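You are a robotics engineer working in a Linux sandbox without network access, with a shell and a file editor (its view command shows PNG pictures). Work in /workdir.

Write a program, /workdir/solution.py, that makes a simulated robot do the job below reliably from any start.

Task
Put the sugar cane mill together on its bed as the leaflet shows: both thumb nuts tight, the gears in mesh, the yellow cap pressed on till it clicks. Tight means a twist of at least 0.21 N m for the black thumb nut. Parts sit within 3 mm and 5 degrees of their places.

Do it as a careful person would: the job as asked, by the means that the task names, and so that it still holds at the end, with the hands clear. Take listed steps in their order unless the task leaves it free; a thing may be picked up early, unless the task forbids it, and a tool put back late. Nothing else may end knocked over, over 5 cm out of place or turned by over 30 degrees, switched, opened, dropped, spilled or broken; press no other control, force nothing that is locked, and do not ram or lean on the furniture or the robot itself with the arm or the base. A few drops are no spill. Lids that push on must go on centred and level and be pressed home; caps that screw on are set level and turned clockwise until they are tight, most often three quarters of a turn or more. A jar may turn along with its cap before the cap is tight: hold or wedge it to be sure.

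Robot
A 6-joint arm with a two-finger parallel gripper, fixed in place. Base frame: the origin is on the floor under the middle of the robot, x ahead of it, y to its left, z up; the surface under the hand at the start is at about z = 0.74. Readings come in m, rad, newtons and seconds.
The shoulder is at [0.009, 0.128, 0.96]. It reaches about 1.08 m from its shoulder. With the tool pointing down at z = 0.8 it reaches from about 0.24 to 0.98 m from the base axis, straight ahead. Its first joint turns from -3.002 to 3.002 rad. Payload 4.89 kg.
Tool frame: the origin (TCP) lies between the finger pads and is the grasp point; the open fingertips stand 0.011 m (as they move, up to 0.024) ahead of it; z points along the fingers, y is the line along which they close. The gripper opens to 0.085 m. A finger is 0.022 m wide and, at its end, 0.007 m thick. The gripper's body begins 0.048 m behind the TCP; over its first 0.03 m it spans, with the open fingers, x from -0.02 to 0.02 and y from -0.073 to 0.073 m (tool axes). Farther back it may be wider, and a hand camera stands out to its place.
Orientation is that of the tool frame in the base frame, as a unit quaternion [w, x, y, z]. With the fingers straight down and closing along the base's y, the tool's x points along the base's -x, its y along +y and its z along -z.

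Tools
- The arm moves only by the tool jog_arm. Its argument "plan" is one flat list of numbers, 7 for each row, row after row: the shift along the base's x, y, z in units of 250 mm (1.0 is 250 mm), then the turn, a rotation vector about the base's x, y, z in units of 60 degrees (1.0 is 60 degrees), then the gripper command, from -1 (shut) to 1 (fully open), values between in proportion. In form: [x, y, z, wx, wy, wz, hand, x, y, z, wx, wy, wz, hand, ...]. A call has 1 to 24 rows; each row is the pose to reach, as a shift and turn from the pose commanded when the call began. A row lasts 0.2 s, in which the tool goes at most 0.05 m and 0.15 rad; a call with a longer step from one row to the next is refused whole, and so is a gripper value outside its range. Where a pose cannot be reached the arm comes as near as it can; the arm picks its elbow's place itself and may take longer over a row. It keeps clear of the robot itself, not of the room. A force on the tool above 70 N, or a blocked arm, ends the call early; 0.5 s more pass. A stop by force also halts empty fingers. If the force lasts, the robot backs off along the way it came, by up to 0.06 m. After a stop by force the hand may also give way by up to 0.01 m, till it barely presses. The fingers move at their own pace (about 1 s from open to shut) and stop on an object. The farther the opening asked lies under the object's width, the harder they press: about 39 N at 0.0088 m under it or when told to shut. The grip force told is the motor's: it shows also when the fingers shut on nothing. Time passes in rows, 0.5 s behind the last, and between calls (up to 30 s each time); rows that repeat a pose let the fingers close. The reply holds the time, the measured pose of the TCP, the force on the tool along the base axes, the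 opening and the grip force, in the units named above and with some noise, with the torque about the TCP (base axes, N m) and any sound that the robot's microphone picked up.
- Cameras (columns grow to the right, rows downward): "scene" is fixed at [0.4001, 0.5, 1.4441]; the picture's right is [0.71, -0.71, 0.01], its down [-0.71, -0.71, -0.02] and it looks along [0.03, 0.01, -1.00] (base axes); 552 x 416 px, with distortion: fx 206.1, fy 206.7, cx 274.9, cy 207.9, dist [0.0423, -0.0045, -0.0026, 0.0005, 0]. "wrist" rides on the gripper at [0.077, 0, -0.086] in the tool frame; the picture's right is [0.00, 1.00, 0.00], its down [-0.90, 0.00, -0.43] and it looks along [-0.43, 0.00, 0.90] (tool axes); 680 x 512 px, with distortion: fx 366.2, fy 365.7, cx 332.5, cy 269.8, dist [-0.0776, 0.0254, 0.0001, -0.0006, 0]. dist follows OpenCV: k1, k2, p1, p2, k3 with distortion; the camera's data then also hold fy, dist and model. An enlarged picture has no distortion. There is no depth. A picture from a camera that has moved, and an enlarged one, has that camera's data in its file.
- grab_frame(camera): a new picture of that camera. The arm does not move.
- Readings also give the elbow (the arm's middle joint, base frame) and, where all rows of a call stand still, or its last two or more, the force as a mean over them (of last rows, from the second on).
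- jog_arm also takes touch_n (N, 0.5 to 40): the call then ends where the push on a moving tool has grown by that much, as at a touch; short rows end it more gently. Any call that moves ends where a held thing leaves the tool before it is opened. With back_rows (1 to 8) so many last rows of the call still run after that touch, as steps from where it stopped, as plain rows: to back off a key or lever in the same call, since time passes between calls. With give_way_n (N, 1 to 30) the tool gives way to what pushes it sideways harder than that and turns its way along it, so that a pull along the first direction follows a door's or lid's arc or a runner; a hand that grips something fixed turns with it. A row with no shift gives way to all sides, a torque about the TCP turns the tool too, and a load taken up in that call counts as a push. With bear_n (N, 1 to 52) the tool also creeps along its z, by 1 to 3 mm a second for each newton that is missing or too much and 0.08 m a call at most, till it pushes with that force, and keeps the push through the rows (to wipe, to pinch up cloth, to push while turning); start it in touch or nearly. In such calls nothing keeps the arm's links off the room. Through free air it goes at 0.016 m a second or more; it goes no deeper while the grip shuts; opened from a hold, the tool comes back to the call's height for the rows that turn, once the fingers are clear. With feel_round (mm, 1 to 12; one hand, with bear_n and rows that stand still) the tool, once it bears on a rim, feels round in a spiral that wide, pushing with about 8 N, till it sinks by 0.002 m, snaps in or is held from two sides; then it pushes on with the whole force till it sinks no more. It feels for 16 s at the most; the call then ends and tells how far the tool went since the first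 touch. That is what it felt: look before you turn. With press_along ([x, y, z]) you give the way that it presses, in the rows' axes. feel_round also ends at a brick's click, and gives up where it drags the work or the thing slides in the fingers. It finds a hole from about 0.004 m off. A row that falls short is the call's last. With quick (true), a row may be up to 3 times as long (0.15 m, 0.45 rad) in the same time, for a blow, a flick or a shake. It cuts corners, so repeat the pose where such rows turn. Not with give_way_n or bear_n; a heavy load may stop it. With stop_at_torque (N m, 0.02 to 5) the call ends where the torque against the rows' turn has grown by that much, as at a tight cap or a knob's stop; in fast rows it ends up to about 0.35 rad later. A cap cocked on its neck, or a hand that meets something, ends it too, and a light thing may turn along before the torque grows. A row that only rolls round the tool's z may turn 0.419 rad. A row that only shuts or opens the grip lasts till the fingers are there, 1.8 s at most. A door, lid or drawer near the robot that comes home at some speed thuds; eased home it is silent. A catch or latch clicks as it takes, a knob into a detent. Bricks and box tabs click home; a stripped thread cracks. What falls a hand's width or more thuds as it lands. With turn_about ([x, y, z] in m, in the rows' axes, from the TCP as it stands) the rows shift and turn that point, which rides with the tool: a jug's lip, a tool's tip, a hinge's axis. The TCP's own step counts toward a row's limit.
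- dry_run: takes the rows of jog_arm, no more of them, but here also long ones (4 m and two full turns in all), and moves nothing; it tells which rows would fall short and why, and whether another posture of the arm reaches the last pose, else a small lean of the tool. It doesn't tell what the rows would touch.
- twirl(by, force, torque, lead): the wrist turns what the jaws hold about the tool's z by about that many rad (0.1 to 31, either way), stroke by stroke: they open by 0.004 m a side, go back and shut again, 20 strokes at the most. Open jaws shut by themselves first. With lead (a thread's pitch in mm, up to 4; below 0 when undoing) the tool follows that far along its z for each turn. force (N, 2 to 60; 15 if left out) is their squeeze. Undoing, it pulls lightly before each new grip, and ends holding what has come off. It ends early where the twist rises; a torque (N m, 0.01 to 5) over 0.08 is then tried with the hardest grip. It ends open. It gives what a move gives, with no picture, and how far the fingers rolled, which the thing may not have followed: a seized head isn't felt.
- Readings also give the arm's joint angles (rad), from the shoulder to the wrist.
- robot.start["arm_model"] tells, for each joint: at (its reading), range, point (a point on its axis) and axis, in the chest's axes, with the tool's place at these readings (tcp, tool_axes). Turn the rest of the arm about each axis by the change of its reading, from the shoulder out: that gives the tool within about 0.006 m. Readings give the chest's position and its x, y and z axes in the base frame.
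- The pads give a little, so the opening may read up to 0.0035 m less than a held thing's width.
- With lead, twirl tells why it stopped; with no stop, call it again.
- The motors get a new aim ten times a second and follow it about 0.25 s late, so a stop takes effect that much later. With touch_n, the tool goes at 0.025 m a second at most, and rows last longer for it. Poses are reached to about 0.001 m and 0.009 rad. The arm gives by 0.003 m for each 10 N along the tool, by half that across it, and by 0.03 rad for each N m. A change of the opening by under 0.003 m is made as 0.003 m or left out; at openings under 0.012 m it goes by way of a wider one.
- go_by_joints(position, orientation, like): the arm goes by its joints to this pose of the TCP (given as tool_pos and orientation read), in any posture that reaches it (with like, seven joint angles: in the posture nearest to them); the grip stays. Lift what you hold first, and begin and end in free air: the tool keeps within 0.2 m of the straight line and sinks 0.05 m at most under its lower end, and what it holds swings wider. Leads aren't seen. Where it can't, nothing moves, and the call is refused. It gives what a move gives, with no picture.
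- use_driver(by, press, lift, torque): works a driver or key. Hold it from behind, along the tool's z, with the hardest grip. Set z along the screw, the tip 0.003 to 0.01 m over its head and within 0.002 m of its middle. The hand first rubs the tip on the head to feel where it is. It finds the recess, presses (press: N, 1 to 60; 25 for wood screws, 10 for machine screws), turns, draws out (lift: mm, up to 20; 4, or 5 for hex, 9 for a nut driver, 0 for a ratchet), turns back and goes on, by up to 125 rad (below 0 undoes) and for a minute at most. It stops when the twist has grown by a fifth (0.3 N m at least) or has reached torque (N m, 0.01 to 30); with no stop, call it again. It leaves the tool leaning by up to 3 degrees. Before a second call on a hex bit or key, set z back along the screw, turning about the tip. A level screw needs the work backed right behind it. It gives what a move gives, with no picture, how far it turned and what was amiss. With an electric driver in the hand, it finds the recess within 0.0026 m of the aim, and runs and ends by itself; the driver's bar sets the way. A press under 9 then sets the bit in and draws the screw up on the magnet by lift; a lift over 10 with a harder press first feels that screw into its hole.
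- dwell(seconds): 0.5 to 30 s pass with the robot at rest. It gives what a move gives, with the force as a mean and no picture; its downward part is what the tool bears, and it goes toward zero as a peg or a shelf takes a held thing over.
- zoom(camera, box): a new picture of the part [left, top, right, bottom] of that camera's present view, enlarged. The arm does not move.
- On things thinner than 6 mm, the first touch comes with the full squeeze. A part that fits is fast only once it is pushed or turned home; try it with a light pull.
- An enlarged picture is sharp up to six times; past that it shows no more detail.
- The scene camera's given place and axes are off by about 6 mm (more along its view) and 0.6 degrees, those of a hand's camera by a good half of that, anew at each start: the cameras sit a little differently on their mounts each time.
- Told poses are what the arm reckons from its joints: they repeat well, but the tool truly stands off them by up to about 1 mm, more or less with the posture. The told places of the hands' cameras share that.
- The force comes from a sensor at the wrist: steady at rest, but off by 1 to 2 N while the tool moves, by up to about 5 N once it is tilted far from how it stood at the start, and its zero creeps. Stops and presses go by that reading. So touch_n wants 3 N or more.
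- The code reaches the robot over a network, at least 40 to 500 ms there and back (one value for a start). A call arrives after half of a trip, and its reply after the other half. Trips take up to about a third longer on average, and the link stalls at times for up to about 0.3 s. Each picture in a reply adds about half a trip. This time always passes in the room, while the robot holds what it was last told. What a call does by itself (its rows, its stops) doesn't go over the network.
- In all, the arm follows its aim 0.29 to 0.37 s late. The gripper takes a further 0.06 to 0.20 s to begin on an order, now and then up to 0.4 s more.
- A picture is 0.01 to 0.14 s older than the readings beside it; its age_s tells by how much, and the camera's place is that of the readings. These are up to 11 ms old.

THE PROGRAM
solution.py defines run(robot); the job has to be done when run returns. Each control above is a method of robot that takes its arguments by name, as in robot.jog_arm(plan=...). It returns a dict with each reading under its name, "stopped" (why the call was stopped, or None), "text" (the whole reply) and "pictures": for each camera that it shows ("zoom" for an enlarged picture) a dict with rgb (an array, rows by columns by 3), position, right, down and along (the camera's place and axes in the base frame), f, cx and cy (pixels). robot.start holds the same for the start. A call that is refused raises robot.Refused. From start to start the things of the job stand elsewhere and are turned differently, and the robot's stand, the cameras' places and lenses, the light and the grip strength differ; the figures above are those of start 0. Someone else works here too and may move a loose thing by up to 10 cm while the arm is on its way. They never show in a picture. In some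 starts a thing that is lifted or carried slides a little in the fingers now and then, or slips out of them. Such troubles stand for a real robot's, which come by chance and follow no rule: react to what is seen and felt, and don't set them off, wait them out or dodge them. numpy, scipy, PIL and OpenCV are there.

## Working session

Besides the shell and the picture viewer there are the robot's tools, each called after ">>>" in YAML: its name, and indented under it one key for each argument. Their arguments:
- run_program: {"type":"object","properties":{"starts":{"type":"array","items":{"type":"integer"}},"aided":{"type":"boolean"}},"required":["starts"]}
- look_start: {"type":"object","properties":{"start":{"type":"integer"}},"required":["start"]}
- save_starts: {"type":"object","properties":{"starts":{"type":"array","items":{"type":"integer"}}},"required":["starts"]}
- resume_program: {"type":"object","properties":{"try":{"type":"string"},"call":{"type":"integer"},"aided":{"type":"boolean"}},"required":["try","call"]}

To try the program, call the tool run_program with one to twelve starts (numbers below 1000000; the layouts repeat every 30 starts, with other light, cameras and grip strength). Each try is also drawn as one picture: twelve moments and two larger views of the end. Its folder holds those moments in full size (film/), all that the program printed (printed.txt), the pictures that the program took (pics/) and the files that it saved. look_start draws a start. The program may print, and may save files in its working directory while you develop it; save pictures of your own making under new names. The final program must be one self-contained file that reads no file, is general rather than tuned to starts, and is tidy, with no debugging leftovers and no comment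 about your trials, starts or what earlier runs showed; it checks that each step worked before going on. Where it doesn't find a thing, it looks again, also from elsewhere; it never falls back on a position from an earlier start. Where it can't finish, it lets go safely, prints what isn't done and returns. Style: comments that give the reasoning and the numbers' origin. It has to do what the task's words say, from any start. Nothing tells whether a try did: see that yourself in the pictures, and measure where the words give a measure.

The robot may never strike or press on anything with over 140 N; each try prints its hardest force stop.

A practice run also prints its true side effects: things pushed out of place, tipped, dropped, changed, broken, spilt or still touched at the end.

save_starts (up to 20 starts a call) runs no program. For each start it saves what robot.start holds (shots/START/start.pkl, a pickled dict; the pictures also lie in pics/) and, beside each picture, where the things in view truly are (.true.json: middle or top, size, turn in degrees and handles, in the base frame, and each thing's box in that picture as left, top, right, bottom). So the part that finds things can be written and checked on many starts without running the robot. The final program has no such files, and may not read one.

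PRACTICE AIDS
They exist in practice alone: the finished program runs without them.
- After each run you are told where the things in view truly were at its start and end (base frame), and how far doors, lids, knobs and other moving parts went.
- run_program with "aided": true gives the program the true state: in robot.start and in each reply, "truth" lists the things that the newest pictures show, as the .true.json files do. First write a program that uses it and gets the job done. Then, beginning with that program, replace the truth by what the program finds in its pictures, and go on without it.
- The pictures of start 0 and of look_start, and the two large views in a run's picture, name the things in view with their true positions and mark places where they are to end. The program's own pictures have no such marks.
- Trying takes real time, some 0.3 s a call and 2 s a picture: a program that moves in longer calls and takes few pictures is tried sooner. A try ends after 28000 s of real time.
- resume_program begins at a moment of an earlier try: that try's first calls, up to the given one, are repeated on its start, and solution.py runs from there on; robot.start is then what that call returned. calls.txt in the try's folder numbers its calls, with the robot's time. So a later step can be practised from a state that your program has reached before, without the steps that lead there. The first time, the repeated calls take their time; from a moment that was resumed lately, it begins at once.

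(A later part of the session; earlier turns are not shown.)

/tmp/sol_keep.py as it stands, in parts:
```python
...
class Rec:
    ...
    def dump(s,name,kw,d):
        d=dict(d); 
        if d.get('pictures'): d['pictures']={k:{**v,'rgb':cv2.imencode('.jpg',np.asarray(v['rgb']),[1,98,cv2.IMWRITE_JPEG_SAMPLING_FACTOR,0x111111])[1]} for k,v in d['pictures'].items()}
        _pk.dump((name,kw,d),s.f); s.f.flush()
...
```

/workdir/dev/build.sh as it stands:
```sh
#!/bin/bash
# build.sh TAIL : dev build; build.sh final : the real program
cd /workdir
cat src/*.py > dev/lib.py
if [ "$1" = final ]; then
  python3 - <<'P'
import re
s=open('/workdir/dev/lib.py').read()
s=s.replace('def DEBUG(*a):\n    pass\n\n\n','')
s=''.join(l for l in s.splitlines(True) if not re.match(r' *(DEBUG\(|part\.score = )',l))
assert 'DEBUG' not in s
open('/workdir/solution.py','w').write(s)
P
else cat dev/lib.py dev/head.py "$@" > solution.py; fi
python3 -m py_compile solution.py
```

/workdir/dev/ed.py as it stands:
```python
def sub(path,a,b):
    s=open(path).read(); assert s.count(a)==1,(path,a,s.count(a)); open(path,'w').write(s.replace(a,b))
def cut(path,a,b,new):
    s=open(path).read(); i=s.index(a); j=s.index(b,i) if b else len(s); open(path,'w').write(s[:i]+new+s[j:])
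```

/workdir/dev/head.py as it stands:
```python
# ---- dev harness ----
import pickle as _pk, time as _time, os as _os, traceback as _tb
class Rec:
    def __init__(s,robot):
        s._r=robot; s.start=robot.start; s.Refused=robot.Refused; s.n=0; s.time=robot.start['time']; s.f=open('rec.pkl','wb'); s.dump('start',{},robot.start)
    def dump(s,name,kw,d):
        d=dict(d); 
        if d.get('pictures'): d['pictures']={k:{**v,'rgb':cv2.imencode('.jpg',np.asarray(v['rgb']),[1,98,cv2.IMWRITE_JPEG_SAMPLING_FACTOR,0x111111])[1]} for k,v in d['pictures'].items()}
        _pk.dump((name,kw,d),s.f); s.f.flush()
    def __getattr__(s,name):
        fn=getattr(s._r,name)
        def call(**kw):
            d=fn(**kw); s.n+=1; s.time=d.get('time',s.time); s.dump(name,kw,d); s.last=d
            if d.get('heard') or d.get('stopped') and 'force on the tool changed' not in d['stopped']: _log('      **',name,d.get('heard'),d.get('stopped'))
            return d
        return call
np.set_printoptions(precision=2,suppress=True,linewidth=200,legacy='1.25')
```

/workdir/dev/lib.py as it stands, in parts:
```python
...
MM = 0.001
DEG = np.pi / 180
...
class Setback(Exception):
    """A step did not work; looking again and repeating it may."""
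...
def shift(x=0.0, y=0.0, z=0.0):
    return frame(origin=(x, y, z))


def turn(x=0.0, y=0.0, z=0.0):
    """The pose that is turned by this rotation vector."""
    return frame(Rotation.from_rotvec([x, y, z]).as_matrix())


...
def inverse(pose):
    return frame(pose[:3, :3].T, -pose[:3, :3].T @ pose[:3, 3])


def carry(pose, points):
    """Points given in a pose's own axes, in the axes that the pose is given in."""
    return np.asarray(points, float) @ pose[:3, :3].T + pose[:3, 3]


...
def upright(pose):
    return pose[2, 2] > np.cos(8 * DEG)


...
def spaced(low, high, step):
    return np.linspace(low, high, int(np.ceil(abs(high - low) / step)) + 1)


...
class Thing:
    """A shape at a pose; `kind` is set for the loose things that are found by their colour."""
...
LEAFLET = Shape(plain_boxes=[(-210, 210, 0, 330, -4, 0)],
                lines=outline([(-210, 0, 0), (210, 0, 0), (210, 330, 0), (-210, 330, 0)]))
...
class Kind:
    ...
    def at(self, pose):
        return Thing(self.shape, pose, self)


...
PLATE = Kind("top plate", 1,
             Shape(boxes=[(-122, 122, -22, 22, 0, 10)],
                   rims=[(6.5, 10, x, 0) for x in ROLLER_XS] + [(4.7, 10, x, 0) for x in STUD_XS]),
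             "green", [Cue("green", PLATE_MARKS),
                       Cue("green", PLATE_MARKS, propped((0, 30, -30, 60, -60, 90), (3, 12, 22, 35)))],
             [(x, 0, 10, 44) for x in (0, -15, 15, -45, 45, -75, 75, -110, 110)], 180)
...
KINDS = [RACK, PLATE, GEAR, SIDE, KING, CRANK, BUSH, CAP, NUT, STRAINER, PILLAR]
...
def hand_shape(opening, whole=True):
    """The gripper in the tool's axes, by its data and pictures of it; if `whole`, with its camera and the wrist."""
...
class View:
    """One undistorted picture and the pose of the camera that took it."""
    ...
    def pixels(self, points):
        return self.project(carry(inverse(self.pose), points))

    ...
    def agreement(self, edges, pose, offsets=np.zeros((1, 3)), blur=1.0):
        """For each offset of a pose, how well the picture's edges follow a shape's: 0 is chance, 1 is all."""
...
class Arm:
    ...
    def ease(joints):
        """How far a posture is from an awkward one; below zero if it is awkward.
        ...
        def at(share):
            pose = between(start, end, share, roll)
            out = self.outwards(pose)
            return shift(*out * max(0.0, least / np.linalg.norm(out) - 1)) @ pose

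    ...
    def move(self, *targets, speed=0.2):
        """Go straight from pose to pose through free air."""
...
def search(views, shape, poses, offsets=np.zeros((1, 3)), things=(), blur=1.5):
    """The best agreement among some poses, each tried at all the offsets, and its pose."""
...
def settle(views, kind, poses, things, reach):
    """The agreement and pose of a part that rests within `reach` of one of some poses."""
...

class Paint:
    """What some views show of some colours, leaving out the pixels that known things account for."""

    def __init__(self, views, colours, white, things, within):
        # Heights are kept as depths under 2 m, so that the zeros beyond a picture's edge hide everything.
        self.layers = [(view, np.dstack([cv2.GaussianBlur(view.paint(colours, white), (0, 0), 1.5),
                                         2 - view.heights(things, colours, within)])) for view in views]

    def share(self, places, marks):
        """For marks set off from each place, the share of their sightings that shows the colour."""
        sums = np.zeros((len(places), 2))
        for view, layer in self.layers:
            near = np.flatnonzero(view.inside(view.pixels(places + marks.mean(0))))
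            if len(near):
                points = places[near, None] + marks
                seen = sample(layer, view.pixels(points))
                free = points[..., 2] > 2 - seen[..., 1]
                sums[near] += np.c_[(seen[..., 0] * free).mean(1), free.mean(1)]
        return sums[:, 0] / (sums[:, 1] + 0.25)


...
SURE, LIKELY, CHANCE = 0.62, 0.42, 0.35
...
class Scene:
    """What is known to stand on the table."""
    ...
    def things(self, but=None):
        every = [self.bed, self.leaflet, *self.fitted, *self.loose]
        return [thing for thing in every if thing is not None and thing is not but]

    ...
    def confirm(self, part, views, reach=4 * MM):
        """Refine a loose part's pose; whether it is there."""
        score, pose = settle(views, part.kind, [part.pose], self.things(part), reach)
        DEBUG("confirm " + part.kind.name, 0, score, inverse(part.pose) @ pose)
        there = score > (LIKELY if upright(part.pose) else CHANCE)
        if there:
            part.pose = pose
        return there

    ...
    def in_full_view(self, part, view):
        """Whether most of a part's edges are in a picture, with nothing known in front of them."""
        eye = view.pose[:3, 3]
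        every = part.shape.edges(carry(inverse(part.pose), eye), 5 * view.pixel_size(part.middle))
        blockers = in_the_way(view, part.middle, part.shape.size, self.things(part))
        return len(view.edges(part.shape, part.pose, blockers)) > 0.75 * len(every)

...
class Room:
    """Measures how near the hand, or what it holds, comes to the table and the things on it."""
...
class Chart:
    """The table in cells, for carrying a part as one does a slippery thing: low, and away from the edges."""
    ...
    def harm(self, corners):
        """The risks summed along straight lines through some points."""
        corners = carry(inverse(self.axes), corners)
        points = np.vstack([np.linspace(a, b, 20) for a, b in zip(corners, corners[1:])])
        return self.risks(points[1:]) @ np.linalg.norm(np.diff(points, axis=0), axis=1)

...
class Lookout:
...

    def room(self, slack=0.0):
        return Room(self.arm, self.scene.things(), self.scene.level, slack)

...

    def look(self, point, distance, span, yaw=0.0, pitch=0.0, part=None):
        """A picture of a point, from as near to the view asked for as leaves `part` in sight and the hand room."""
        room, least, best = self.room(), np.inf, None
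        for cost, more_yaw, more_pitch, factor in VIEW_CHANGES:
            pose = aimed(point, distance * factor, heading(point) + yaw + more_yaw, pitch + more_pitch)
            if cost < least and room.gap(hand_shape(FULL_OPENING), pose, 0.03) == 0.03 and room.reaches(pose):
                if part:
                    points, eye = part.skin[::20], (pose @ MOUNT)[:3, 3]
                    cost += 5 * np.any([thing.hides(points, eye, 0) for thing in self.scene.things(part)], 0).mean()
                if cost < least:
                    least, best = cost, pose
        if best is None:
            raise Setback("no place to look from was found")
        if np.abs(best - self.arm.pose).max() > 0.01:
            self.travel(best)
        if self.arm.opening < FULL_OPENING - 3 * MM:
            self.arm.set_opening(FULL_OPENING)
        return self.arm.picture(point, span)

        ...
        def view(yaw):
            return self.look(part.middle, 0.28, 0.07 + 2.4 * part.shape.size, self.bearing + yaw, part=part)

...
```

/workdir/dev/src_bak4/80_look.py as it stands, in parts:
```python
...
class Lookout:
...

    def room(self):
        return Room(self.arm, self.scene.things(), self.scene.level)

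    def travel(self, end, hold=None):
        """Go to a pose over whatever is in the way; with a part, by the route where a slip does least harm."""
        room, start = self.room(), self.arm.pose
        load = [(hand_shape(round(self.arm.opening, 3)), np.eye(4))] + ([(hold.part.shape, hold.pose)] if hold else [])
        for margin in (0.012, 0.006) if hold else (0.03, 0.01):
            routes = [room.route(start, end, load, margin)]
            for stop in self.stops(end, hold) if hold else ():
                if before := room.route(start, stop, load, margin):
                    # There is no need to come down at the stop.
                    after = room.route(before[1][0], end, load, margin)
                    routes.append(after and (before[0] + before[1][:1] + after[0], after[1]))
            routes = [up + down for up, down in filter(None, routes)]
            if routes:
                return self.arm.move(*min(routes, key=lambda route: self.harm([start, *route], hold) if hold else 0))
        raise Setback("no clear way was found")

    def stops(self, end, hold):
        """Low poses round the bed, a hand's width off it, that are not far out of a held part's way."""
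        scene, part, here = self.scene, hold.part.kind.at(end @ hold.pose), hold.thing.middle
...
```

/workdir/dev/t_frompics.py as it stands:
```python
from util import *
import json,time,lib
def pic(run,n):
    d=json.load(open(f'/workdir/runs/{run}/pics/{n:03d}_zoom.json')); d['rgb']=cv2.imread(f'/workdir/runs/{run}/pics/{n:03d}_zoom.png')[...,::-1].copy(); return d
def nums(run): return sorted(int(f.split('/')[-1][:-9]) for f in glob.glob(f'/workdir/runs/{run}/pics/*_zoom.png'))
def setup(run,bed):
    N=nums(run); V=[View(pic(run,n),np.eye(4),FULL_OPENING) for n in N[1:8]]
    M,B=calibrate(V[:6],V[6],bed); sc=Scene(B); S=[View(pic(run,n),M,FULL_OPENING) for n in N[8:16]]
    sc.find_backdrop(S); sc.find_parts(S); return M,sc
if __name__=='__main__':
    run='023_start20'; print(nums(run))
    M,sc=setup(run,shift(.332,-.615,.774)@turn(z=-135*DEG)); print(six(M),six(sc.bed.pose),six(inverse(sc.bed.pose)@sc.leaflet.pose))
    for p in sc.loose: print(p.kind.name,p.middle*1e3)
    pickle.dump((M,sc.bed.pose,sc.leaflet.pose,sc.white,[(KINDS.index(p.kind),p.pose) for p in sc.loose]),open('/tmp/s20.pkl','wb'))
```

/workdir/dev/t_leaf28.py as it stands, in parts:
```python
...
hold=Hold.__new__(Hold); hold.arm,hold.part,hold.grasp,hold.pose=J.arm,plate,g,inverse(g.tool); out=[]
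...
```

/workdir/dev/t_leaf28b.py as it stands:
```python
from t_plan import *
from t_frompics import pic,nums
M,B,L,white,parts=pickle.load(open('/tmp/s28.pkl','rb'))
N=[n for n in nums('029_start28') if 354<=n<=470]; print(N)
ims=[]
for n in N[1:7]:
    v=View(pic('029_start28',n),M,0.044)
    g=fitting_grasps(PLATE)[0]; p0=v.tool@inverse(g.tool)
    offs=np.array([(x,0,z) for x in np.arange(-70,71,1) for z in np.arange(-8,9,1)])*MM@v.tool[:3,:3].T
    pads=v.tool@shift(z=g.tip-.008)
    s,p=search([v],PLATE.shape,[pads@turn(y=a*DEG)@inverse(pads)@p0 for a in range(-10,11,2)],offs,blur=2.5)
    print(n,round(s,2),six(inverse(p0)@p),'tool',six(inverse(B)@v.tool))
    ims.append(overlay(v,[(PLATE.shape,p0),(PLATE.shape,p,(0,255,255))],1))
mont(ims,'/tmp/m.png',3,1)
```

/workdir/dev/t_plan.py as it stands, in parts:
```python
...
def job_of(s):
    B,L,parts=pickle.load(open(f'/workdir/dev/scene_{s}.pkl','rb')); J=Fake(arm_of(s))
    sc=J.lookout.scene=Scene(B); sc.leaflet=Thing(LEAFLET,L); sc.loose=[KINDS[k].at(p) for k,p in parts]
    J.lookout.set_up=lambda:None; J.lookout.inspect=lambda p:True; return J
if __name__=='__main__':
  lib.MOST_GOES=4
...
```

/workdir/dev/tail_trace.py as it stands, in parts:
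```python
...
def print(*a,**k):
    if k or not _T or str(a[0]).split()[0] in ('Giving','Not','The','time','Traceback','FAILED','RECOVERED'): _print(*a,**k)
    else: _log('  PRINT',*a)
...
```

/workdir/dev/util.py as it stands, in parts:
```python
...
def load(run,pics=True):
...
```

```bash
cd /workdir; cp -r src dev/src_bak11; python - <<'E'
import sys; sys.path.insert(0,'dev')
from ed import *
sub('src/50_find.py','''class Paint:
''','''def slid(views, shape, pose):
    """Whether a long part that lies flat agrees best with the pictures farther along its length.

    Its sides agree however far it has been pushed that way, and at every 50 mm so do most of the plate's holes.
    """
    way, lengths = pose[:3, np.ptp(shape.corners, axis=0).argmax()], spaced(-0.11, 0.11, 0.5 * MM)
    if shape.size < 0.035 or abs(way[2]) > 0.7:
        return False
    # All edges count, since those that are out of sight at this pose may be in sight at another.
    edges = [shape.edges(carry(inverse(pose), view.pose[:3, 3]), 2 * MM) for view in views]
    scores = sum(view.agreement(e, pose, lengths[:, None] * way, 1.5) for view, e in zip(views, edges))
    return abs(lengths[scores.argmax()]) > 8 * MM


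class Paint:
''')
sub('src/60_scene.py','''        there = score > (LIKELY if upright(part.pose) else CHANCE)
''','''        there = score > (LIKELY if upright(part.pose) else CHANCE) and not slid(views, part.shape, pose)
''')
E
cat src/*.py > dev/lib.py
cat > dev/t_slid.py <<'E'
from t_plan import *
from t_frompics import pic,nums,setup
import os
def scene_of(run):
    f=f'/tmp/sc_{run}.pkl'; s=int(run.split('start')[1])%30
    if not os.path.exists(f):
        try: B=pickle.load(open(f'/workdir/dev/scene_{s}.pkl','rb'))[0]
        except FileNotFoundError: B=pickle.load(open('/tmp/s28.pkl','rb'))[1]
        M,sc=setup(run,B); pickle.dump((M,sc.bed.pose,sc.leaflet.pose,sc.white,[(KINDS.index(p.kind),p.pose) for p in sc.loose]),open(f,'wb'))
    M,B,L,white,parts=pickle.load(open(f,'rb')); sc=Scene(B); sc.leaflet=Thing(LEAFLET,L); sc.white=white; sc.loose=[KINDS[k].at(p) for k,p in parts]
    return M,sc
if __name__=='__main__':
  for run in sys.argv[1:]:
    M,sc=scene_of(run); long=[p for p in sc.loose if p.shape.size>.035 and abs(p.pose[2,np.ptp(p.shape.corners,axis=0).argmax()])<.7]
    rng=np.random.RandomState(0); n_ok=n_false=n_det=n_miss=n_old=0; t=0
    for n in nums(run)[8:]:
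        v=View(pic(run,n),M,0.085)
        for p in long:
            centre=np.linalg.norm(v.pixels(p.middle)-v.size/2)<120
            if not (sc.in_full_view(p,v) or centre): continue
            s,pose=settle([v],p.kind,[p.pose],sc.things(p),4*MM)
            if s<(LIKELY if upright(p.pose) else CHANCE): continue
            t0=time.time(); r=slid([v],p.shape,pose); t=max(t,time.time()-t0)
            if r: n_false+=1; print(run,n,p.kind.name,'FALSE ALARM?',round(s,2),centre,flush=True)
            else:
                n_ok+=1
                if centre:
                  for d in (rng.choice([-50,50]),rng.uniform(15,100)*rng.choice([-1,1])):
                    q=shift(*d*MM*p.pose[:3,np.ptp(p.shape.corners,axis=0).argmax()])@p.pose
                    s2,pose2=settle([v],p.kind,[q],sc.things(p),4*MM)
                    if s2>(LIKELY if upright(p.pose) else CHANCE):
                        n_old+=1
                        if slid([v],p.shape,pose2): n_det+=1
                        else: n_miss+=1; print(run,n,p.kind.name,'MISSED',round(d),round(s2,2),flush=True)
    print(run,[p.kind.name for p in long],'ok',n_ok,'false',n_false,'fooled before',n_old,'now caught',n_det,'missed',n_miss,'t',round(t,2),flush=True)
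E
cd dev; export OMP_NUM_THREADS=1; (timeout 560 python t_slid.py 029_start28 023_start21 026_start25 029_start24 > /tmp/a.txt 2>&1 &  timeout 560 python t_slid.py 023_start22 023_start23 026_start20 026_start26 > /tmp/b.txt 2>&1; wait); cat /tmp/a.txt /tmp/b.txt
```

```text
029_start28 ['rack', 'top plate', 'crank'] ok 20 false 0 fooled before 4 now caught 4 missed 0 t 0.02
023_start21 ['rack', 'top plate', 'crank'] ok 19 false 0 fooled before 3 now caught 3 missed 0 t 0.03
026_start25 492 crank MISSED 50 0.42
026_start25 ['rack', 'top plate', 'side roller', 'crank'] ok 31 false 0 fooled before 6 now caught 5 missed 1 t 0.02
029_start24 ['rack', 'top plate', 'crank'] ok 16 false 0 fooled before 3 now caught 3 missed 0 t 0.02
023_start22 ['rack', 'top plate', 'crank'] ok 19 false 0 fooled before 5 now caught 5 missed 0 t 0.02
023_start23 487 crank FALSE ALARM? 0.52 False
023_start23 ['rack', 'top plate', 'crank', 'side roller', 'king roller'] ok 43 false 1 fooled before 6 now caught 6 missed 0 t 0.03
026_start20 ['rack', 'top plate', 'crank'] ok 21 false 0 fooled before 5 now caught 5 missed 0 t 0.02
026_start26 ['rack', 'top plate', 'side roller', 'crank'] ok 40 false 0 fooled before 8 now caught 8 missed 0 t 0.02
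```

```bash
cd /workdir/dev; cat > t_alias.py <<'E'
from t_slid import *
from collections import Counter
C=Counter(); rng=np.random.RandomState(1); t0=time.time()
for run in sys.argv[1:]:
    M,sc=scene_of(run)
    for n in nums(run)[16:]:
        v=View(pic(run,n),M,0.085)
        for p in sc.loose:
            if np.linalg.norm(v.pixels(p.middle)-v.size/2)>90 or np.linalg.norm(v.pose[:3,3]-p.middle)>.36: continue
            keep=p.pose
            if not sc.confirm(p,[v]): continue
            true=p.pose
            for i in range(24 if p.shape.size>.035 else 3):
                a=rng.uniform(0,6.28); d=rng.uniform(.008,.1 if p.shape.size>.035 else .05)
                p.pose=shift(d*np.cos(a),d*np.sin(a))@true; q=p.pose
                C[p.kind.name]+=1
                if sc.confirm(p,[v],.012 if np.linalg.norm(v.pose[:3,3]-p.middle)>.24 else .004) and np.linalg.norm(carry(p.pose,p.shape.corners)-carry(true,p.shape.corners),axis=1).max()>4*MM:
                    print(run,n,p.kind.name,'up',upright(true),'asked',six(inverse(true)@q)[:3],'got',six(inverse(true)@p.pose),'score',round(search([v],p.shape,[p.pose],things=sc.things(p),blur=1.)[0],2),'true',round(search([v],p.shape,[true],things=sc.things(p),blur=1.)[0],2),flush=True); C['bad '+p.kind.name]+=1
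            p.pose=keep
        if time.time()-t0>420: break
print(C)
E
export OMP_NUM_THREADS=1; (timeout 560 python t_alias.py 029_start28 023_start21 026_start25 029_start24 > /tmp/a.txt 2>&1 &  timeout 560 python t_alias.py 023_start22 023_start23 026_start20 026_start26 > /tmp/b.txt 2>&1; wait); cat /tmp/a.txt /tmp/b.txt
```

```text
029_start28 201 side roller up True asked [-10.52  15.13  -0.01] got [-0.44  1.04  0.05 -0.07 -0.1   8.21] score 0.62 true 0.77
029_start28 304 pillar up True asked [ 18.53 -69.59  -0.05] got [ 24.24 -66.49  -0.05  -0.     0.     0.  ] score 0.55 true 0.85
023_start21 49 pillar up True asked [-39.81  31.01  -0.06] got [-48.48  26.97   0.14   0.04   0.01   0.  ] score 0.54 true 0.68
023_start21 49 pillar up True asked [-40.41  34.82  -0.06] got [-48.47  26.97   0.14   0.04   0.01   0.  ] score 0.54 true 0.68
023_start21 52 strainer up True asked [ -3.27 -15.68  -0.01] got [-4.19 -4.87 -0.08 -0.01  0.01  0.  ] score 0.58 true 0.71
023_start21 75 bush up True asked [-21.67  10.43   0.  ] got [-7.08 -4.8   0.    0.   -0.    0.  ] score 0.44 true 0.84
023_start21 185 side roller up True asked [86.02 11.33  0.05] got [88.37  0.82  0.16  0.03 -0.    0.45] score 0.56 true 0.75
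026_start25 49 pillar up True asked [-57.1  -19.29  -0.05] got [-62.78 -21.08   0.21   0.04  -0.02   0.  ] score 0.84 true 0.75
026_start25 66 strainer up True asked [18.52  4.75  0.01] got [ 6.42 -1.77 -0.03 -0.   -0.   -0.  ] score 0.55 true 0.85
026_start25 171 side roller up True asked [-25.62 -10.24  -0.02] got [-4.41  0.11 -0.02  0.03  0.    3.68] score 0.46 true 0.7
026_start25 217 side roller up False asked [ -0.07 -26.75 -57.03] got [  3.64 -29.93 -46.3   -3.44  -3.05   0.  ] score 0.42 true 0.56
026_start25 296 pillar up True asked [14.31 61.99  0.04] got [24.96 68.79  0.    0.02  0.04  0.  ] score 0.45 true 0.72
026_start25 296 pillar up True asked [31.74 71.2   0.07] got [27.23 71.33  0.1  -0.03 -0.05 -0.  ] score 0.51 true 0.72
026_start25 317 pillar up True asked [24.12 77.98  0.02] got [26.47 71.46  0.05 -0.01 -0.02 -0.  ] score 0.52 true 0.69
029_start24 60 pillar up True asked [-27.64 -62.99  -0.03] got [-23.71 -65.28   0.06  -0.02  -0.02  -0.  ] score 0.85 true 0.86
029_start24 63 thumb nut up True asked [-48.1    0.79   0.02] got [-67.97   6.4    0.03   0.    -0.    -0.  ] score 0.73 true 0.66
029_start24 64 thumb nut up True asked [22.79 39.2  -0.04] got [31.06 45.68 -0.05  0.    0.   -0.  ] score 0.42 true 0.73
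029_start24 172 king roller up True asked [60.38 36.65 -0.  ] got [68.98 46.66 -0.04 -0.03 -0.07 15.17] score 0.57 true 0.77
029_start24 197 side roller up True asked [ 87.78 -12.8   -0.05] got [82.77 -4.3   0.03  0.02  0.01 -0.01] score 0.44 true 0.77
029_start24 263 pillar up True asked [17.96 56.38 -0.03] got [13.82 60.72 -0.03 -0.02 -0.03  0.  ] score 0.43 true 0.84
029_start24 263 pillar up True asked [63.55 -2.32 -0.01] got [71.04  3.3  -0.11 -0.08 -0.01  0.  ] score 0.43 true 0.84
029_start24 355 thumb nut up True asked [-5.87 17.38  0.  ] got [-4.21 -0.79  0.02 -0.02 -0.    0.  ] score 0.57 true 0.81
029_start24 443 crank up True asked [-1.28 18.37  0.02] got [ 0.3   7.55  0.02 -0.03 -0.02 -4.03] score 0.5 true 0.85
029_start24 446 crank up True asked [15.55  4.21  0.02] got [ 7.28  0.26 -0.34  0.02 -0.05 -0.34] score 0.48 true 0.79
029_start24 446 crank up True asked [16.35 -2.98  0.02] got [ 7.14  0.18 -0.4  -0.02 -0.08 -0.19] score 0.49 true 0.79
Counter({'side roller': 768, 'pillar': 720, 'king roller': 336, 'top plate': 264, 'crank': 240, 'gear': 144, 'bush': 108, 'thumb nut': 75, 'strainer': 36, 'cap': 36, 'bad pillar': 10, 'bad side roller': 5, 'bad thumb nut': 3, 'bad crank': 3, 'bad strainer': 2, 'bad bush': 1, 'bad king roller': 1})
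023_start22 49 king roller up True asked [-16.75  13.48   0.02] got [-3.61  1.07 -0.13 -0.05 -0.05 -0.85] score 0.44 true 0.69
023_start22 52 pillar up True asked [ 49.82 -34.82   0.  ] got [ 40.52 -45.65  -0.08   0.     0.02   0.  ] score 0.44 true 0.79
023_start22 52 pillar up True asked [ 36.58 -44.45   0.  ] got [ 40.5  -45.63  -0.09   0.01   0.02   0.  ] score 0.45 true 0.79
023_start22 52 pillar up True asked [ 50.06 -58.16   0.  ] got [ 40.5  -45.63  -0.08   0.01   0.02   0.  ] score 0.45 true 0.79
023_start22 125 bush up True asked [-20.17 -41.99  -0.  ] got [-22.41 -53.73  -0.01  -0.     0.     0.  ] score 0.43 true 0.87
023_start22 126 bush up True asked [-33.92 -26.11   0.03] got [-38.17 -38.24   0.04  -0.     0.    -0.  ] score 0.51 true 0.93
023_start22 198 side roller up True asked [77.84 -0.45  0.13] got [66.26  3.92  0.07  0.02  0.    0.13] score 0.47 true 0.77
023_start22 215 pillar up True asked [-39.59  57.85   0.04] got [-45.02  64.19   0.05  -0.02   0.     0.  ] score 0.48 true 0.74
023_start22 219 pillar up True asked [-9.56 81.8   0.  ] got [-9.74 78.62 -0.   -0.   -0.04 -0.  ] score 0.43 true 0.82
023_start22 219 pillar up True asked [-11.54  62.96  -0.  ] got [-11.42  66.97  -0.06  -0.01  -0.    -0.  ] score 0.55 true 0.82
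023_start22 249 pillar up True asked [54.06 44.34  0.  ] got [56.04 39.19 -0.    0.    0.   -0.  ] score 0.49 true 0.85
023_start22 529 cap up True asked [-19.23   4.77  -0.02] got [-5.53 -1.14 -0.07  0.   -0.    0.  ] score 0.45 true 0.87
023_start23 52 side roller up False asked [ -0.1  -25.57  -4.83] got [  0.03 -11.23   0.24   0.84  -0.02  -0.02] score 0.39 true 0.69
023_start23 59 king roller up False asked [ -0.02 -23.55   0.84] got [ 0.12 -1.11  0.79  2.18 -0.08 -0.  ] score 0.38 true 0.66
023_start23 61 king roller up False asked [  0.04   8.84 -17.79] got [ 0.    2.67 -0.25 -2.    0.   -0.  ] score 0.4 true 0.76
023_start23 90 bush up True asked [-13.23  40.3   -0.  ] got [-12.64  53.5   -0.     0.01  -0.    -0.  ] score 0.44 true 0.86
023_start23 111 bush up True asked [ 40.36 -16.5    0.  ] got [ 48.94 -17.31   0.01   0.    -0.     0.  ] score 0.52 true 0.86
023_start23 153 king roller up False asked [-0.04 10.26 87.17] got [ -0.24  21.1  108.35  13.02   0.22   0.03] score 0.36 true 0.65
023_start23 156 king roller up False asked [  0.23  13.   -15.69] got [ 0.02  4.64 -0.15 -1.39  0.01 -0.02] score 0.49 true 0.71
023_start23 156 king roller up False asked [  0.19  -8.6  -13.18] got [-0.11 -7.53 -0.11  0.57  0.    0.01] score 0.36 true 0.71
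023_start23 248 side roller up False asked [  0.   -17.09  -5.45] got [-0.05  2.34 -0.03  4.63  0.01  0.01] score 0.4 true 0.64
023_start23 248 side roller up False asked [ -0.01 -20.     7.9 ] got [-0.06  2.3  -0.04  4.63  0.01  0.01] score 0.4 true 0.64
023_start23 301 pillar up True asked [59.53 -4.99 -0.05] got [66.17 -3.15 -0.06  0.02  0.01  0.  ] score 0.48 true 0.87
023_start23 322 pillar up True asked [53.64 32.47 -0.  ] got [64.26 34.66 -0.01 -0.01 -0.01 -0.  ] score 0.59 true 0.86
023_start23 322 pillar up True asked [-3.13 67.88  0.07] got [-2.6  65.75  0.07 -0.02 -0.08 -0.  ] score 0.51 true 0.86
023_start23 364 thumb nut up True asked [-13.62 -13.43   0.04] got [-4.09 -3.07 -0.09 -0.05  0.01  0.  ] score 0.5 true 0.81
026_start20 52 pillar up True asked [ 14.42 -66.7    0.08] got [  5.09 -78.11   0.12   0.    -0.01   0.  ] score 0.43 true 0.75
026_start20 52 pillar up True asked [  4.77 -62.8    0.09] got [  1.95 -76.7    0.13  -0.01   0.02  -0.  ] score 0.46 true 0.75
026_start20 248 side roller up True asked [-23.65  -2.63   0.02] got [-1.48  1.37  0.05 -0.03 -0.02 -9.19] score 0.65 true 0.75
026_start26 47 king roller up True asked [-17.48 -10.73   0.03] got [-3.93 -0.42 -0.06 -0.01 -0.08 12.7 ] score 0.42 true 0.75
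026_start26 56 side roller up False asked [  0.01 -26.54  -0.44] got [  0.02 -10.3   -0.11   1.21   0.02   0.  ] score 0.38 true 0.7
026_start26 93 thumb nut up True asked [ -3.37 -24.81   0.01] got [-2.2  -5.32  0.02 -0.01 -0.    0.  ] score 0.46 true 0.64
026_start26 115 thumb nut up True asked [ -5.91 -21.18   0.01] got [-2.34 -4.2  -0.   -0.02 -0.02  0.  ] score 0.5 true 0.69
026_start26 157 bush up True asked [16.83 35.08 -0.01] got [30.57 36.24 -0.01  0.01  0.   -0.  ] score 0.56 true 0.86
026_start26 268 side roller up False asked [ -0.01 -15.33   2.79] got [ 0.04 -4.67 -0.04 -0.23  0.09 -0.01] score 0.51 true 0.69
026_start26 268 side roller up False asked [  0.05   7.93 -16.5 ] got [ 0.12 -1.68 -0.07 -3.17 -0.01 -0.03] score 0.54 true 0.69
026_start26 310 pillar up True asked [-8.19 19.5  -0.  ] got [ 3.15  5.53 -0.   -0.05 -0.03 -0.  ] score 0.43 true 0.73
026_start26 314 pillar up True asked [57.42 19.31 -0.2 ] got [63.78 24.18 -0.23  0.01  0.01 -0.  ] score 0.63 true 0.9
026_start26 314 pillar up True asked [71.51  7.85 -0.21] got [74.7   4.87 -0.21  0.01  0.   -0.  ] score 0.46 true 0.9
026_start26 403 thumb nut up True asked [-22.03 -21.     0.01] got [-6.56 -8.13 -0.01 -0.01  0.    0.  ] score 0.43 true 0.85
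026_start26 430 thumb nut up True asked [25.99  1.17 -0.04] got [38.75  8.94 -0.07  0.   -0.    0.  ] score 0.43 true 0.79
026_start26 555 cap up True asked [-10.77 -16.83  -0.04] got [-2.29 -4.33 -0.05 -0.02 -0.03 -0.  ] score 0.53 true 0.89
Counter({'side roller': 816, 'pillar': 648, 'king roller': 480, 'top plate': 288, 'crank': 264, 'gear': 144, 'bush': 108, 'thumb nut': 84, 'strainer': 36, 'cap': 36, 'bad pillar': 15, 'bad side roller': 8, 'bad king roller': 7, 'bad bush': 5, 'bad thumb nut': 5, 'bad cap': 2})
```

```bash
cd /workdir; python - <<'E'
import sys; sys.path.insert(0,'dev')
from ed import *
cut('src/80_look.py','''    def room(self, slack=0.0):''','''    def look(self, point''','''    def room(self):
        return Room(self.arm, self.scene.things(), self.scene.level)

    def travel(self, end, hold=None):
        """Go to a pose over whatever is in the way; with a part, by the route where a slip does least harm."""
        arm, scene = self.arm, self.scene
        hand = hand_shape(round(arm.opening, 3)), np.eye(4)
        # The leaflet's stand is light, so a load, which may have slid, first tries to pass it 25 mm farther off.
        berth = [Thing(LEAFLET, scene.leaflet.pose @ shift(z=0.025))] if scene.leaflet else []
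        for margin, more in ((0.012, berth), (0.012, []), (0.006, [])) if hold else ((0.03, []), (0.01, [])):
            # An arm that stands awkwardly has to be let out through postures that are as bad.
            room = Room(arm, scene.things() + more, scene.level, slack=max(0.0, 0.05 - arm.ease(arm.joints)))
            if hold:
                route = Chart(scene, room).route(end, [hand, (hold.part.shape, hold.pose)], margin)
            else:
                route = room.route([end], [hand], margin)
            if route:
                return arm.move(*route[1:])
        raise Setback("no clear way was found")

''')
E
grep -n "\.room(" src/*.py; cat src/*.py > dev/lib.py; cd dev; python t_leaf28.py | tail -n +19 | cut -c1-90 | awk 'NR<9 || NR%3==0'; cat >> t_leaf28b.py <<'E'
sc=Scene(B); p=PLATE.at(B@shift(.3955,-.007,-.034)@turn(z=-177.7*DEG)); sc.loose=[p]
for n in (350,351,354):
    v=View(pic('029_start28',n),M,0.085)
    for x in (.3955,.4455):
        p.pose=B@shift(x,-.007+(x-.3955)*.04,-.034)@turn(z=-177.7*DEG); print(n,x,sc.confirm(p,[v],.012),six(inverse(B)@p.pose))
E
python t_leaf28b.py | tail -6
```

```text
src/80_look.py:47:        room, least, best = self.room(), np.inf, None
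src/90_job.py:209:            goal = place.turned_for(self.lookout.room(), grasp)
src/90_job.py:313:        if place.room_at(self.lookout.room(), goal @ inverse(self.hold.pose), self.hold.grasp) < 0:
False [ 395.5   -7.   -34.    -0.    -0.  -177.7]
[('crank', array([371.98,  65.9 , -34.17,  -0.02,   0.03,  75.06]))]
[395.5   -7.   -10.49  -3.61 179.96   0.  ] [   0.     -0.     93.51 -180.      0.      0.
stop [395.5   -7.    61.51  -3.61 179.96   0.  ]
stop [ 260.    100.     27.34 -180.      0.      0.  ]
stop [  60.    110.     35.71 -180.      0.      0.  ]
stop [  -0.     60.    153.71 -180.      0.      0.  ]
stop [   0.      0.    163.51 -180.      0.      0.  ]
0 [395.5   -7.   -10.49  -3.61 179.96   0.  ] hand 176 plate 188 links [746.15 469.47 377.
3 [395.5   -7.    61.51  -3.61 179.96   0.  ] hand 200 plate 200 links [750.33 502.13 411.
6 [392.52  -4.65  60.76  -9.74 179.74  -0.  ] hand 200 plate 200 links [750.86 499.02 408.
9 [384.33   1.82  58.69 -26.53 178.03  -0.  ] hand 194 plate 200 links [752.01 490.49 402.
12 [372.04  11.52  55.59 -51.22 172.56  -0.  ] hand 179 plate 195 links [753.19 477.67 392
15 [356.78  23.58  51.74 -80.43 161.03  -0.  ] hand 167 plate 154 links [753.94 461.73 380
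18 [ 339.65   37.1    47.43 -110.25  142.28   -0.  ] hand 159 plate 90 links [753.77 443.8
21 [ 321.78   51.22   42.92 -136.85  116.92   -0.  ] hand 151 plate 51 links [752.16 425.2
24 [ 304.28   65.03   38.51 -157.38   87.36   -0.  ] hand 126 plate 38 links [744.48 406.9
27 [ 288.27   77.68   34.47 -170.66   57.22   -0.  ] hand 103 plate 44 links [733.72 390.4
30 [ 274.87   88.26   31.09 -177.4    30.48   -0.  ] hand 84 plate 57 links [724.47 376.6 
33 [ 265.19   95.91   28.65 -179.68   10.67   -0.  ] hand 75 plate 70 links [717.65 366.68
36 [ 260.34   99.73   27.43 -180.      0.71   -0.  ] hand 72 plate 78 links [714.21 361.75
39 [ 228.75  101.56   28.65 -180.      0.     -0.  ] hand 70 plate 76 links [714.69 355.37
42 [ 123.28  106.84   33.06 -180.      0.     -0.  ] hand 62 plate 68 links [712.69 337.9 
45 [  60.    110.     35.71 -180.      0.     -0.  ] hand 57 plate 63 links [708.07 326.1 
48 [  30.     85.     94.71 -180.      0.     -0.  ] hand 105 plate 112 links [756.65 371.
51 [  -0.     60.    153.71 -180.      0.     -0.  ] hand 154 plate 160 links [800.32 415.
54 [   0.      0.    163.51 -180.      0.     -0.  ] hand 200 plate 200 links [815.04 474.
350 0.3955 False [ 395.5   -7.   -34.    -0.    -0.  -177.7]
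350 0.4455 True [ 445.73   -4.91  -34.07   -0.06    0.02 -177.71]
351 0.3955 False [ 395.5   -7.   -34.    -0.    -0.  -177.7]
351 0.4455 True [ 445.74   -4.79  -34.08   -0.06    0.02 -177.71]
354 0.3955 False [ 395.5   -7.   -34.    -0.    -0.  -177.7]
354 0.4455 True [ 445.74   -4.98  -34.07    0.09    0.   -177.73]
```

```bash
cd /workdir/dev; export OMP_NUM_THREADS=1; (timeout 400 python t_plan.py 0 1 2 3 4 5 6 7 > /tmp/a.txt 2>&1 &  timeout 400 python t_plan.py 8 9 10 11 12 13 14 15 > /tmp/b.txt 2>&1; wait); cat /tmp/a.txt /tmp/b.txt | cut -c1-150
```

```text
== start 0
    stage side roller worth 4.7 lean 5->40 w 46 slide 0 [154, 161, 149, 112, 93, 139, 104, 70, 90, 71]
    stage crank worth 5.2 lean 0->0 w 16 slide 50 [88, 78, 78, 59, 60, 63, 75, 43]
strainer: fitted
bush: fitted
bush: fitted
bush: fitted
    stage king roller worth 5.3 lean 20->20 w 46 slide 0 [133, 112, 100]
king roller: fitted
side roller: fitted
    stage side roller worth 5.8 lean 10->10 w 46 slide 0 [94, 128, 96]
side roller: fitted
pillar: fitted
pillar: fitted
top plate: fitted
thumb nut: fitted
    stage thumb nut worth 5.3 lean 20->20 w 30 slide 0 [52, 43]
thumb nut: fitted
gear: fitted
gear: fitted
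gear: fitted
crank: fitted
cap: fitted
   total 46 routing 32
== start 1
    stage strainer worth 5.3 lean 20->20 w 38 slide 0 [64, 62, 62, 74, 42, 42, 101, 103, 81, 103, 97, 58, 53, 43]
strainer: fitted
bush: fitted
bush: fitted
bush: fitted
king roller: fitted
side roller: fitted
    stage side roller worth 6.0 lean 0->0 w 46 slide 0 lying [40, 62, 62, 43]
    stage side roller worth 2.7 lean 50->40 w 46 slide 0 [50, 71]
side roller: fitted
pillar: fitted
pillar: fitted
top plate: fitted
thumb nut: fitted
thumb nut: fitted
gear: fitted
gear: fitted
gear: fitted
crank: fitted
cap: fitted
   total 33 routing 25
Traceback (most recent call last):
  File "/workdir/dev/t_plan.py", line 45, in <module>
    J=job_of(s); print('== start',s); t0=time.time()
  File "/workdir/dev/t_plan.py", line 39, in job_of
    B,L,parts=pickle.load(open(f'/workdir/dev/scene_{s}.pkl','rb')); J=Fake(arm_of(s))
                          ~~~~^^^^^^^^^^^^^^^^^^^^^^^^^^^^^^^^^^^^
FileNotFoundError: [Errno 2] No such file or directory: '/workdir/dev/scene_2.pkl'
== start 8
    stage side roller worth 5.8 lean 10->10 w 46 slide 0 [153, 156, 96]
strainer: fitted
bush: fitted
bush: fitted
    stage bush worth 5.8 lean 10->10 w 28 slide 0 [40, 43, 84, 84, 61, 73, 54, 42]
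bush: fitted
king roller: fitted
side roller: fitted
side roller: fitted
pillar: fitted
    stage pillar worth 5.3 lean 20->20 w 22 slide 0 [72, 63]
pillar: fitted
top plate: fitted
thumb nut: fitted
thumb nut: fitted
gear: fitted
gear: fitted
gear: fitted
crank: fitted
cap: fitted
   total 38 routing 27
== start 9
    stage side roller worth 5.8 lean 10->10 w 46 slide 0 lying [160, 172, 43]
strainer: fitted
bush: fitted
bush: fitted
    stage bush worth 4.5 lean 30->30 w 28 slide 0 [53, 76, 63, 56, 44]
bush: fitted
    stage king roller worth 5.3 lean 20->20 w 46 slide 0 [95, 86]
king roller: fitted
side roller: fitted
    stage side roller worth 2.7 lean 50->40 w 46 slide 0 [50, 71]
side roller: fitted
pillar: fitted
pillar: fitted
    stage top plate worth 5.3 lean 20->20 w 44 slide 0 [75, 54, 42]
top plate: fitted
thumb nut: fitted
thumb nut: fitted
gear: fitted
gear: fitted
gear: fitted
crank: fitted
cap: fitted
   total 43 routing 27
== start 10
    stage crank worth 4.2 lean 0->0 w 16 slide 60 [76, 47, 42, 43]
strainer: fitted
bush: fitted
bush: fitted
bush: fitted
king roller: fitted
    stage side roller worth 2.7 lean 40->50 w 46 slide 0 [51, 82, 70]
side roller: fitted
    stage side roller worth 5.3 lean 20->20 w 46 slide 0 [91, 87, 70]
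side roller: fitted
pillar: fitted
pillar: fitted
    stage top plate worth 3.4 lean 40->40 w 44 slide 0 [171, 195, 207, 219, 205, 41, 42]
top plate: fitted
thumb nut: fitted
thumb nut: fitted
gear: fitted
gear: fitted
gear: fitted
crank: fitted
cap: fitted
   total 44 routing 32
== start 11
    stage crank worth 3.0 lean 0->0 w 22 slide 30 [120, 110, 110, 122, 86, 84, 96, 74, 75]
    stage strainer worth 5.3 lean 20->20 w 38 slide 0 [39, 104, 111, 87, 41, 42]
strainer: fitted
bush: fitted
bush: fitted
bush: fitted
king roller: fitted
side roller: fitted
    stage side roller worth 6.0 lean 0->0 w 46 slide 0 lying [40, 56, 68, 62, 63, 75, 43]
    stage side roller worth 2.7 lean 50->40 w 46 slide 0 [50, 71]
side roller: fitted
pillar: fitted
pillar: fitted
top plate: fitted
thumb nut: fitted
thumb nut: fitted
gear: fitted
gear: fitted
gear: fitted
crank: fitted
cap: fitted
   total 41 routing 33
== start 12
    stage thumb nut worth 1.6 lean 20->20 w 30 slide 0 [91, 83, 101, 101, 79, 73, 45]
strainer: fitted
bush: fitted
bush: fitted
bush: fitted
king roller: fitted
side roller: fitted
side roller: fitted
pillar: fitted
pillar: fitted
top plate: fitted
thumb nut: fitted
thumb nut: fitted
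gear: fitted
gear: fitted
gear: fitted
crank: fitted
cap: fitted
   total 27 routing 21
== start 13
strainer: fitted
bush: fitted
bush: fitted
    stage bush worth 4.5 lean 30->30 w 28 slide 0 [53, 63, 63, 45]
bush: fitted
    stage king roller worth 5.3 lean 20->20 w 46 slide 0 [109, 118, 130, 112, 100]
king roller: fitted
side roller: fitted
side roller: fitted
pillar: fitted
    stage pillar worth 4.5 lean 30->30 w 22 slide 0 [69, 79, 79, 60]
pillar: fitted
top plate: fitted
thumb nut: fitted
thumb nut: fitted
gear: fitted
gear: fitted
gear: fitted
crank: fitted
cap: fitted
   total 41 routing 26
== start 14
    stage king roller worth 2.6 lean 40->50 w 46 slide 0 [74, 138, 83, 83, 83, 106, 83, 83, 93, 84]
strainer: fitted
bush: fitted
bush: fitted
bush: fitted
king roller: fitted
side roller: fitted
side roller: fitted
pillar: fitted
pillar: fitted
top plate: fitted
thumb nut: fitted
thumb nut: fitted
gear: fitted
gear: fitted
gear: fitted
crank: fitted
cap: fitted
   total 28 routing 26
== start 15
strainer: fitted
bush: fitted
bush: fitted
    stage bush worth 4.5 lean 30->30 w 28 slide 0 [137, 45]
bush: fitted
king roller: fitted
side roller: fitted
side roller: fitted
pillar: fitted
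pillar: fitted
top plate: fitted
thumb nut: fitted
thumb nut: fitted
gear: fitted
gear: fitted
gear: fitted
crank: fitted
cap: fitted
   total 24 routing 20
```

```bash
cd /workdir; dev/build.sh final; awk 'length>120' solution.py | wc -l; wc -l solution.py; cp solution.py dev/solution_030.py; cp -r src dev/src_bak12; grep -n "open(\|pickle\|DEBUG" solution.py
```

```text
0
2317 solution.py
```

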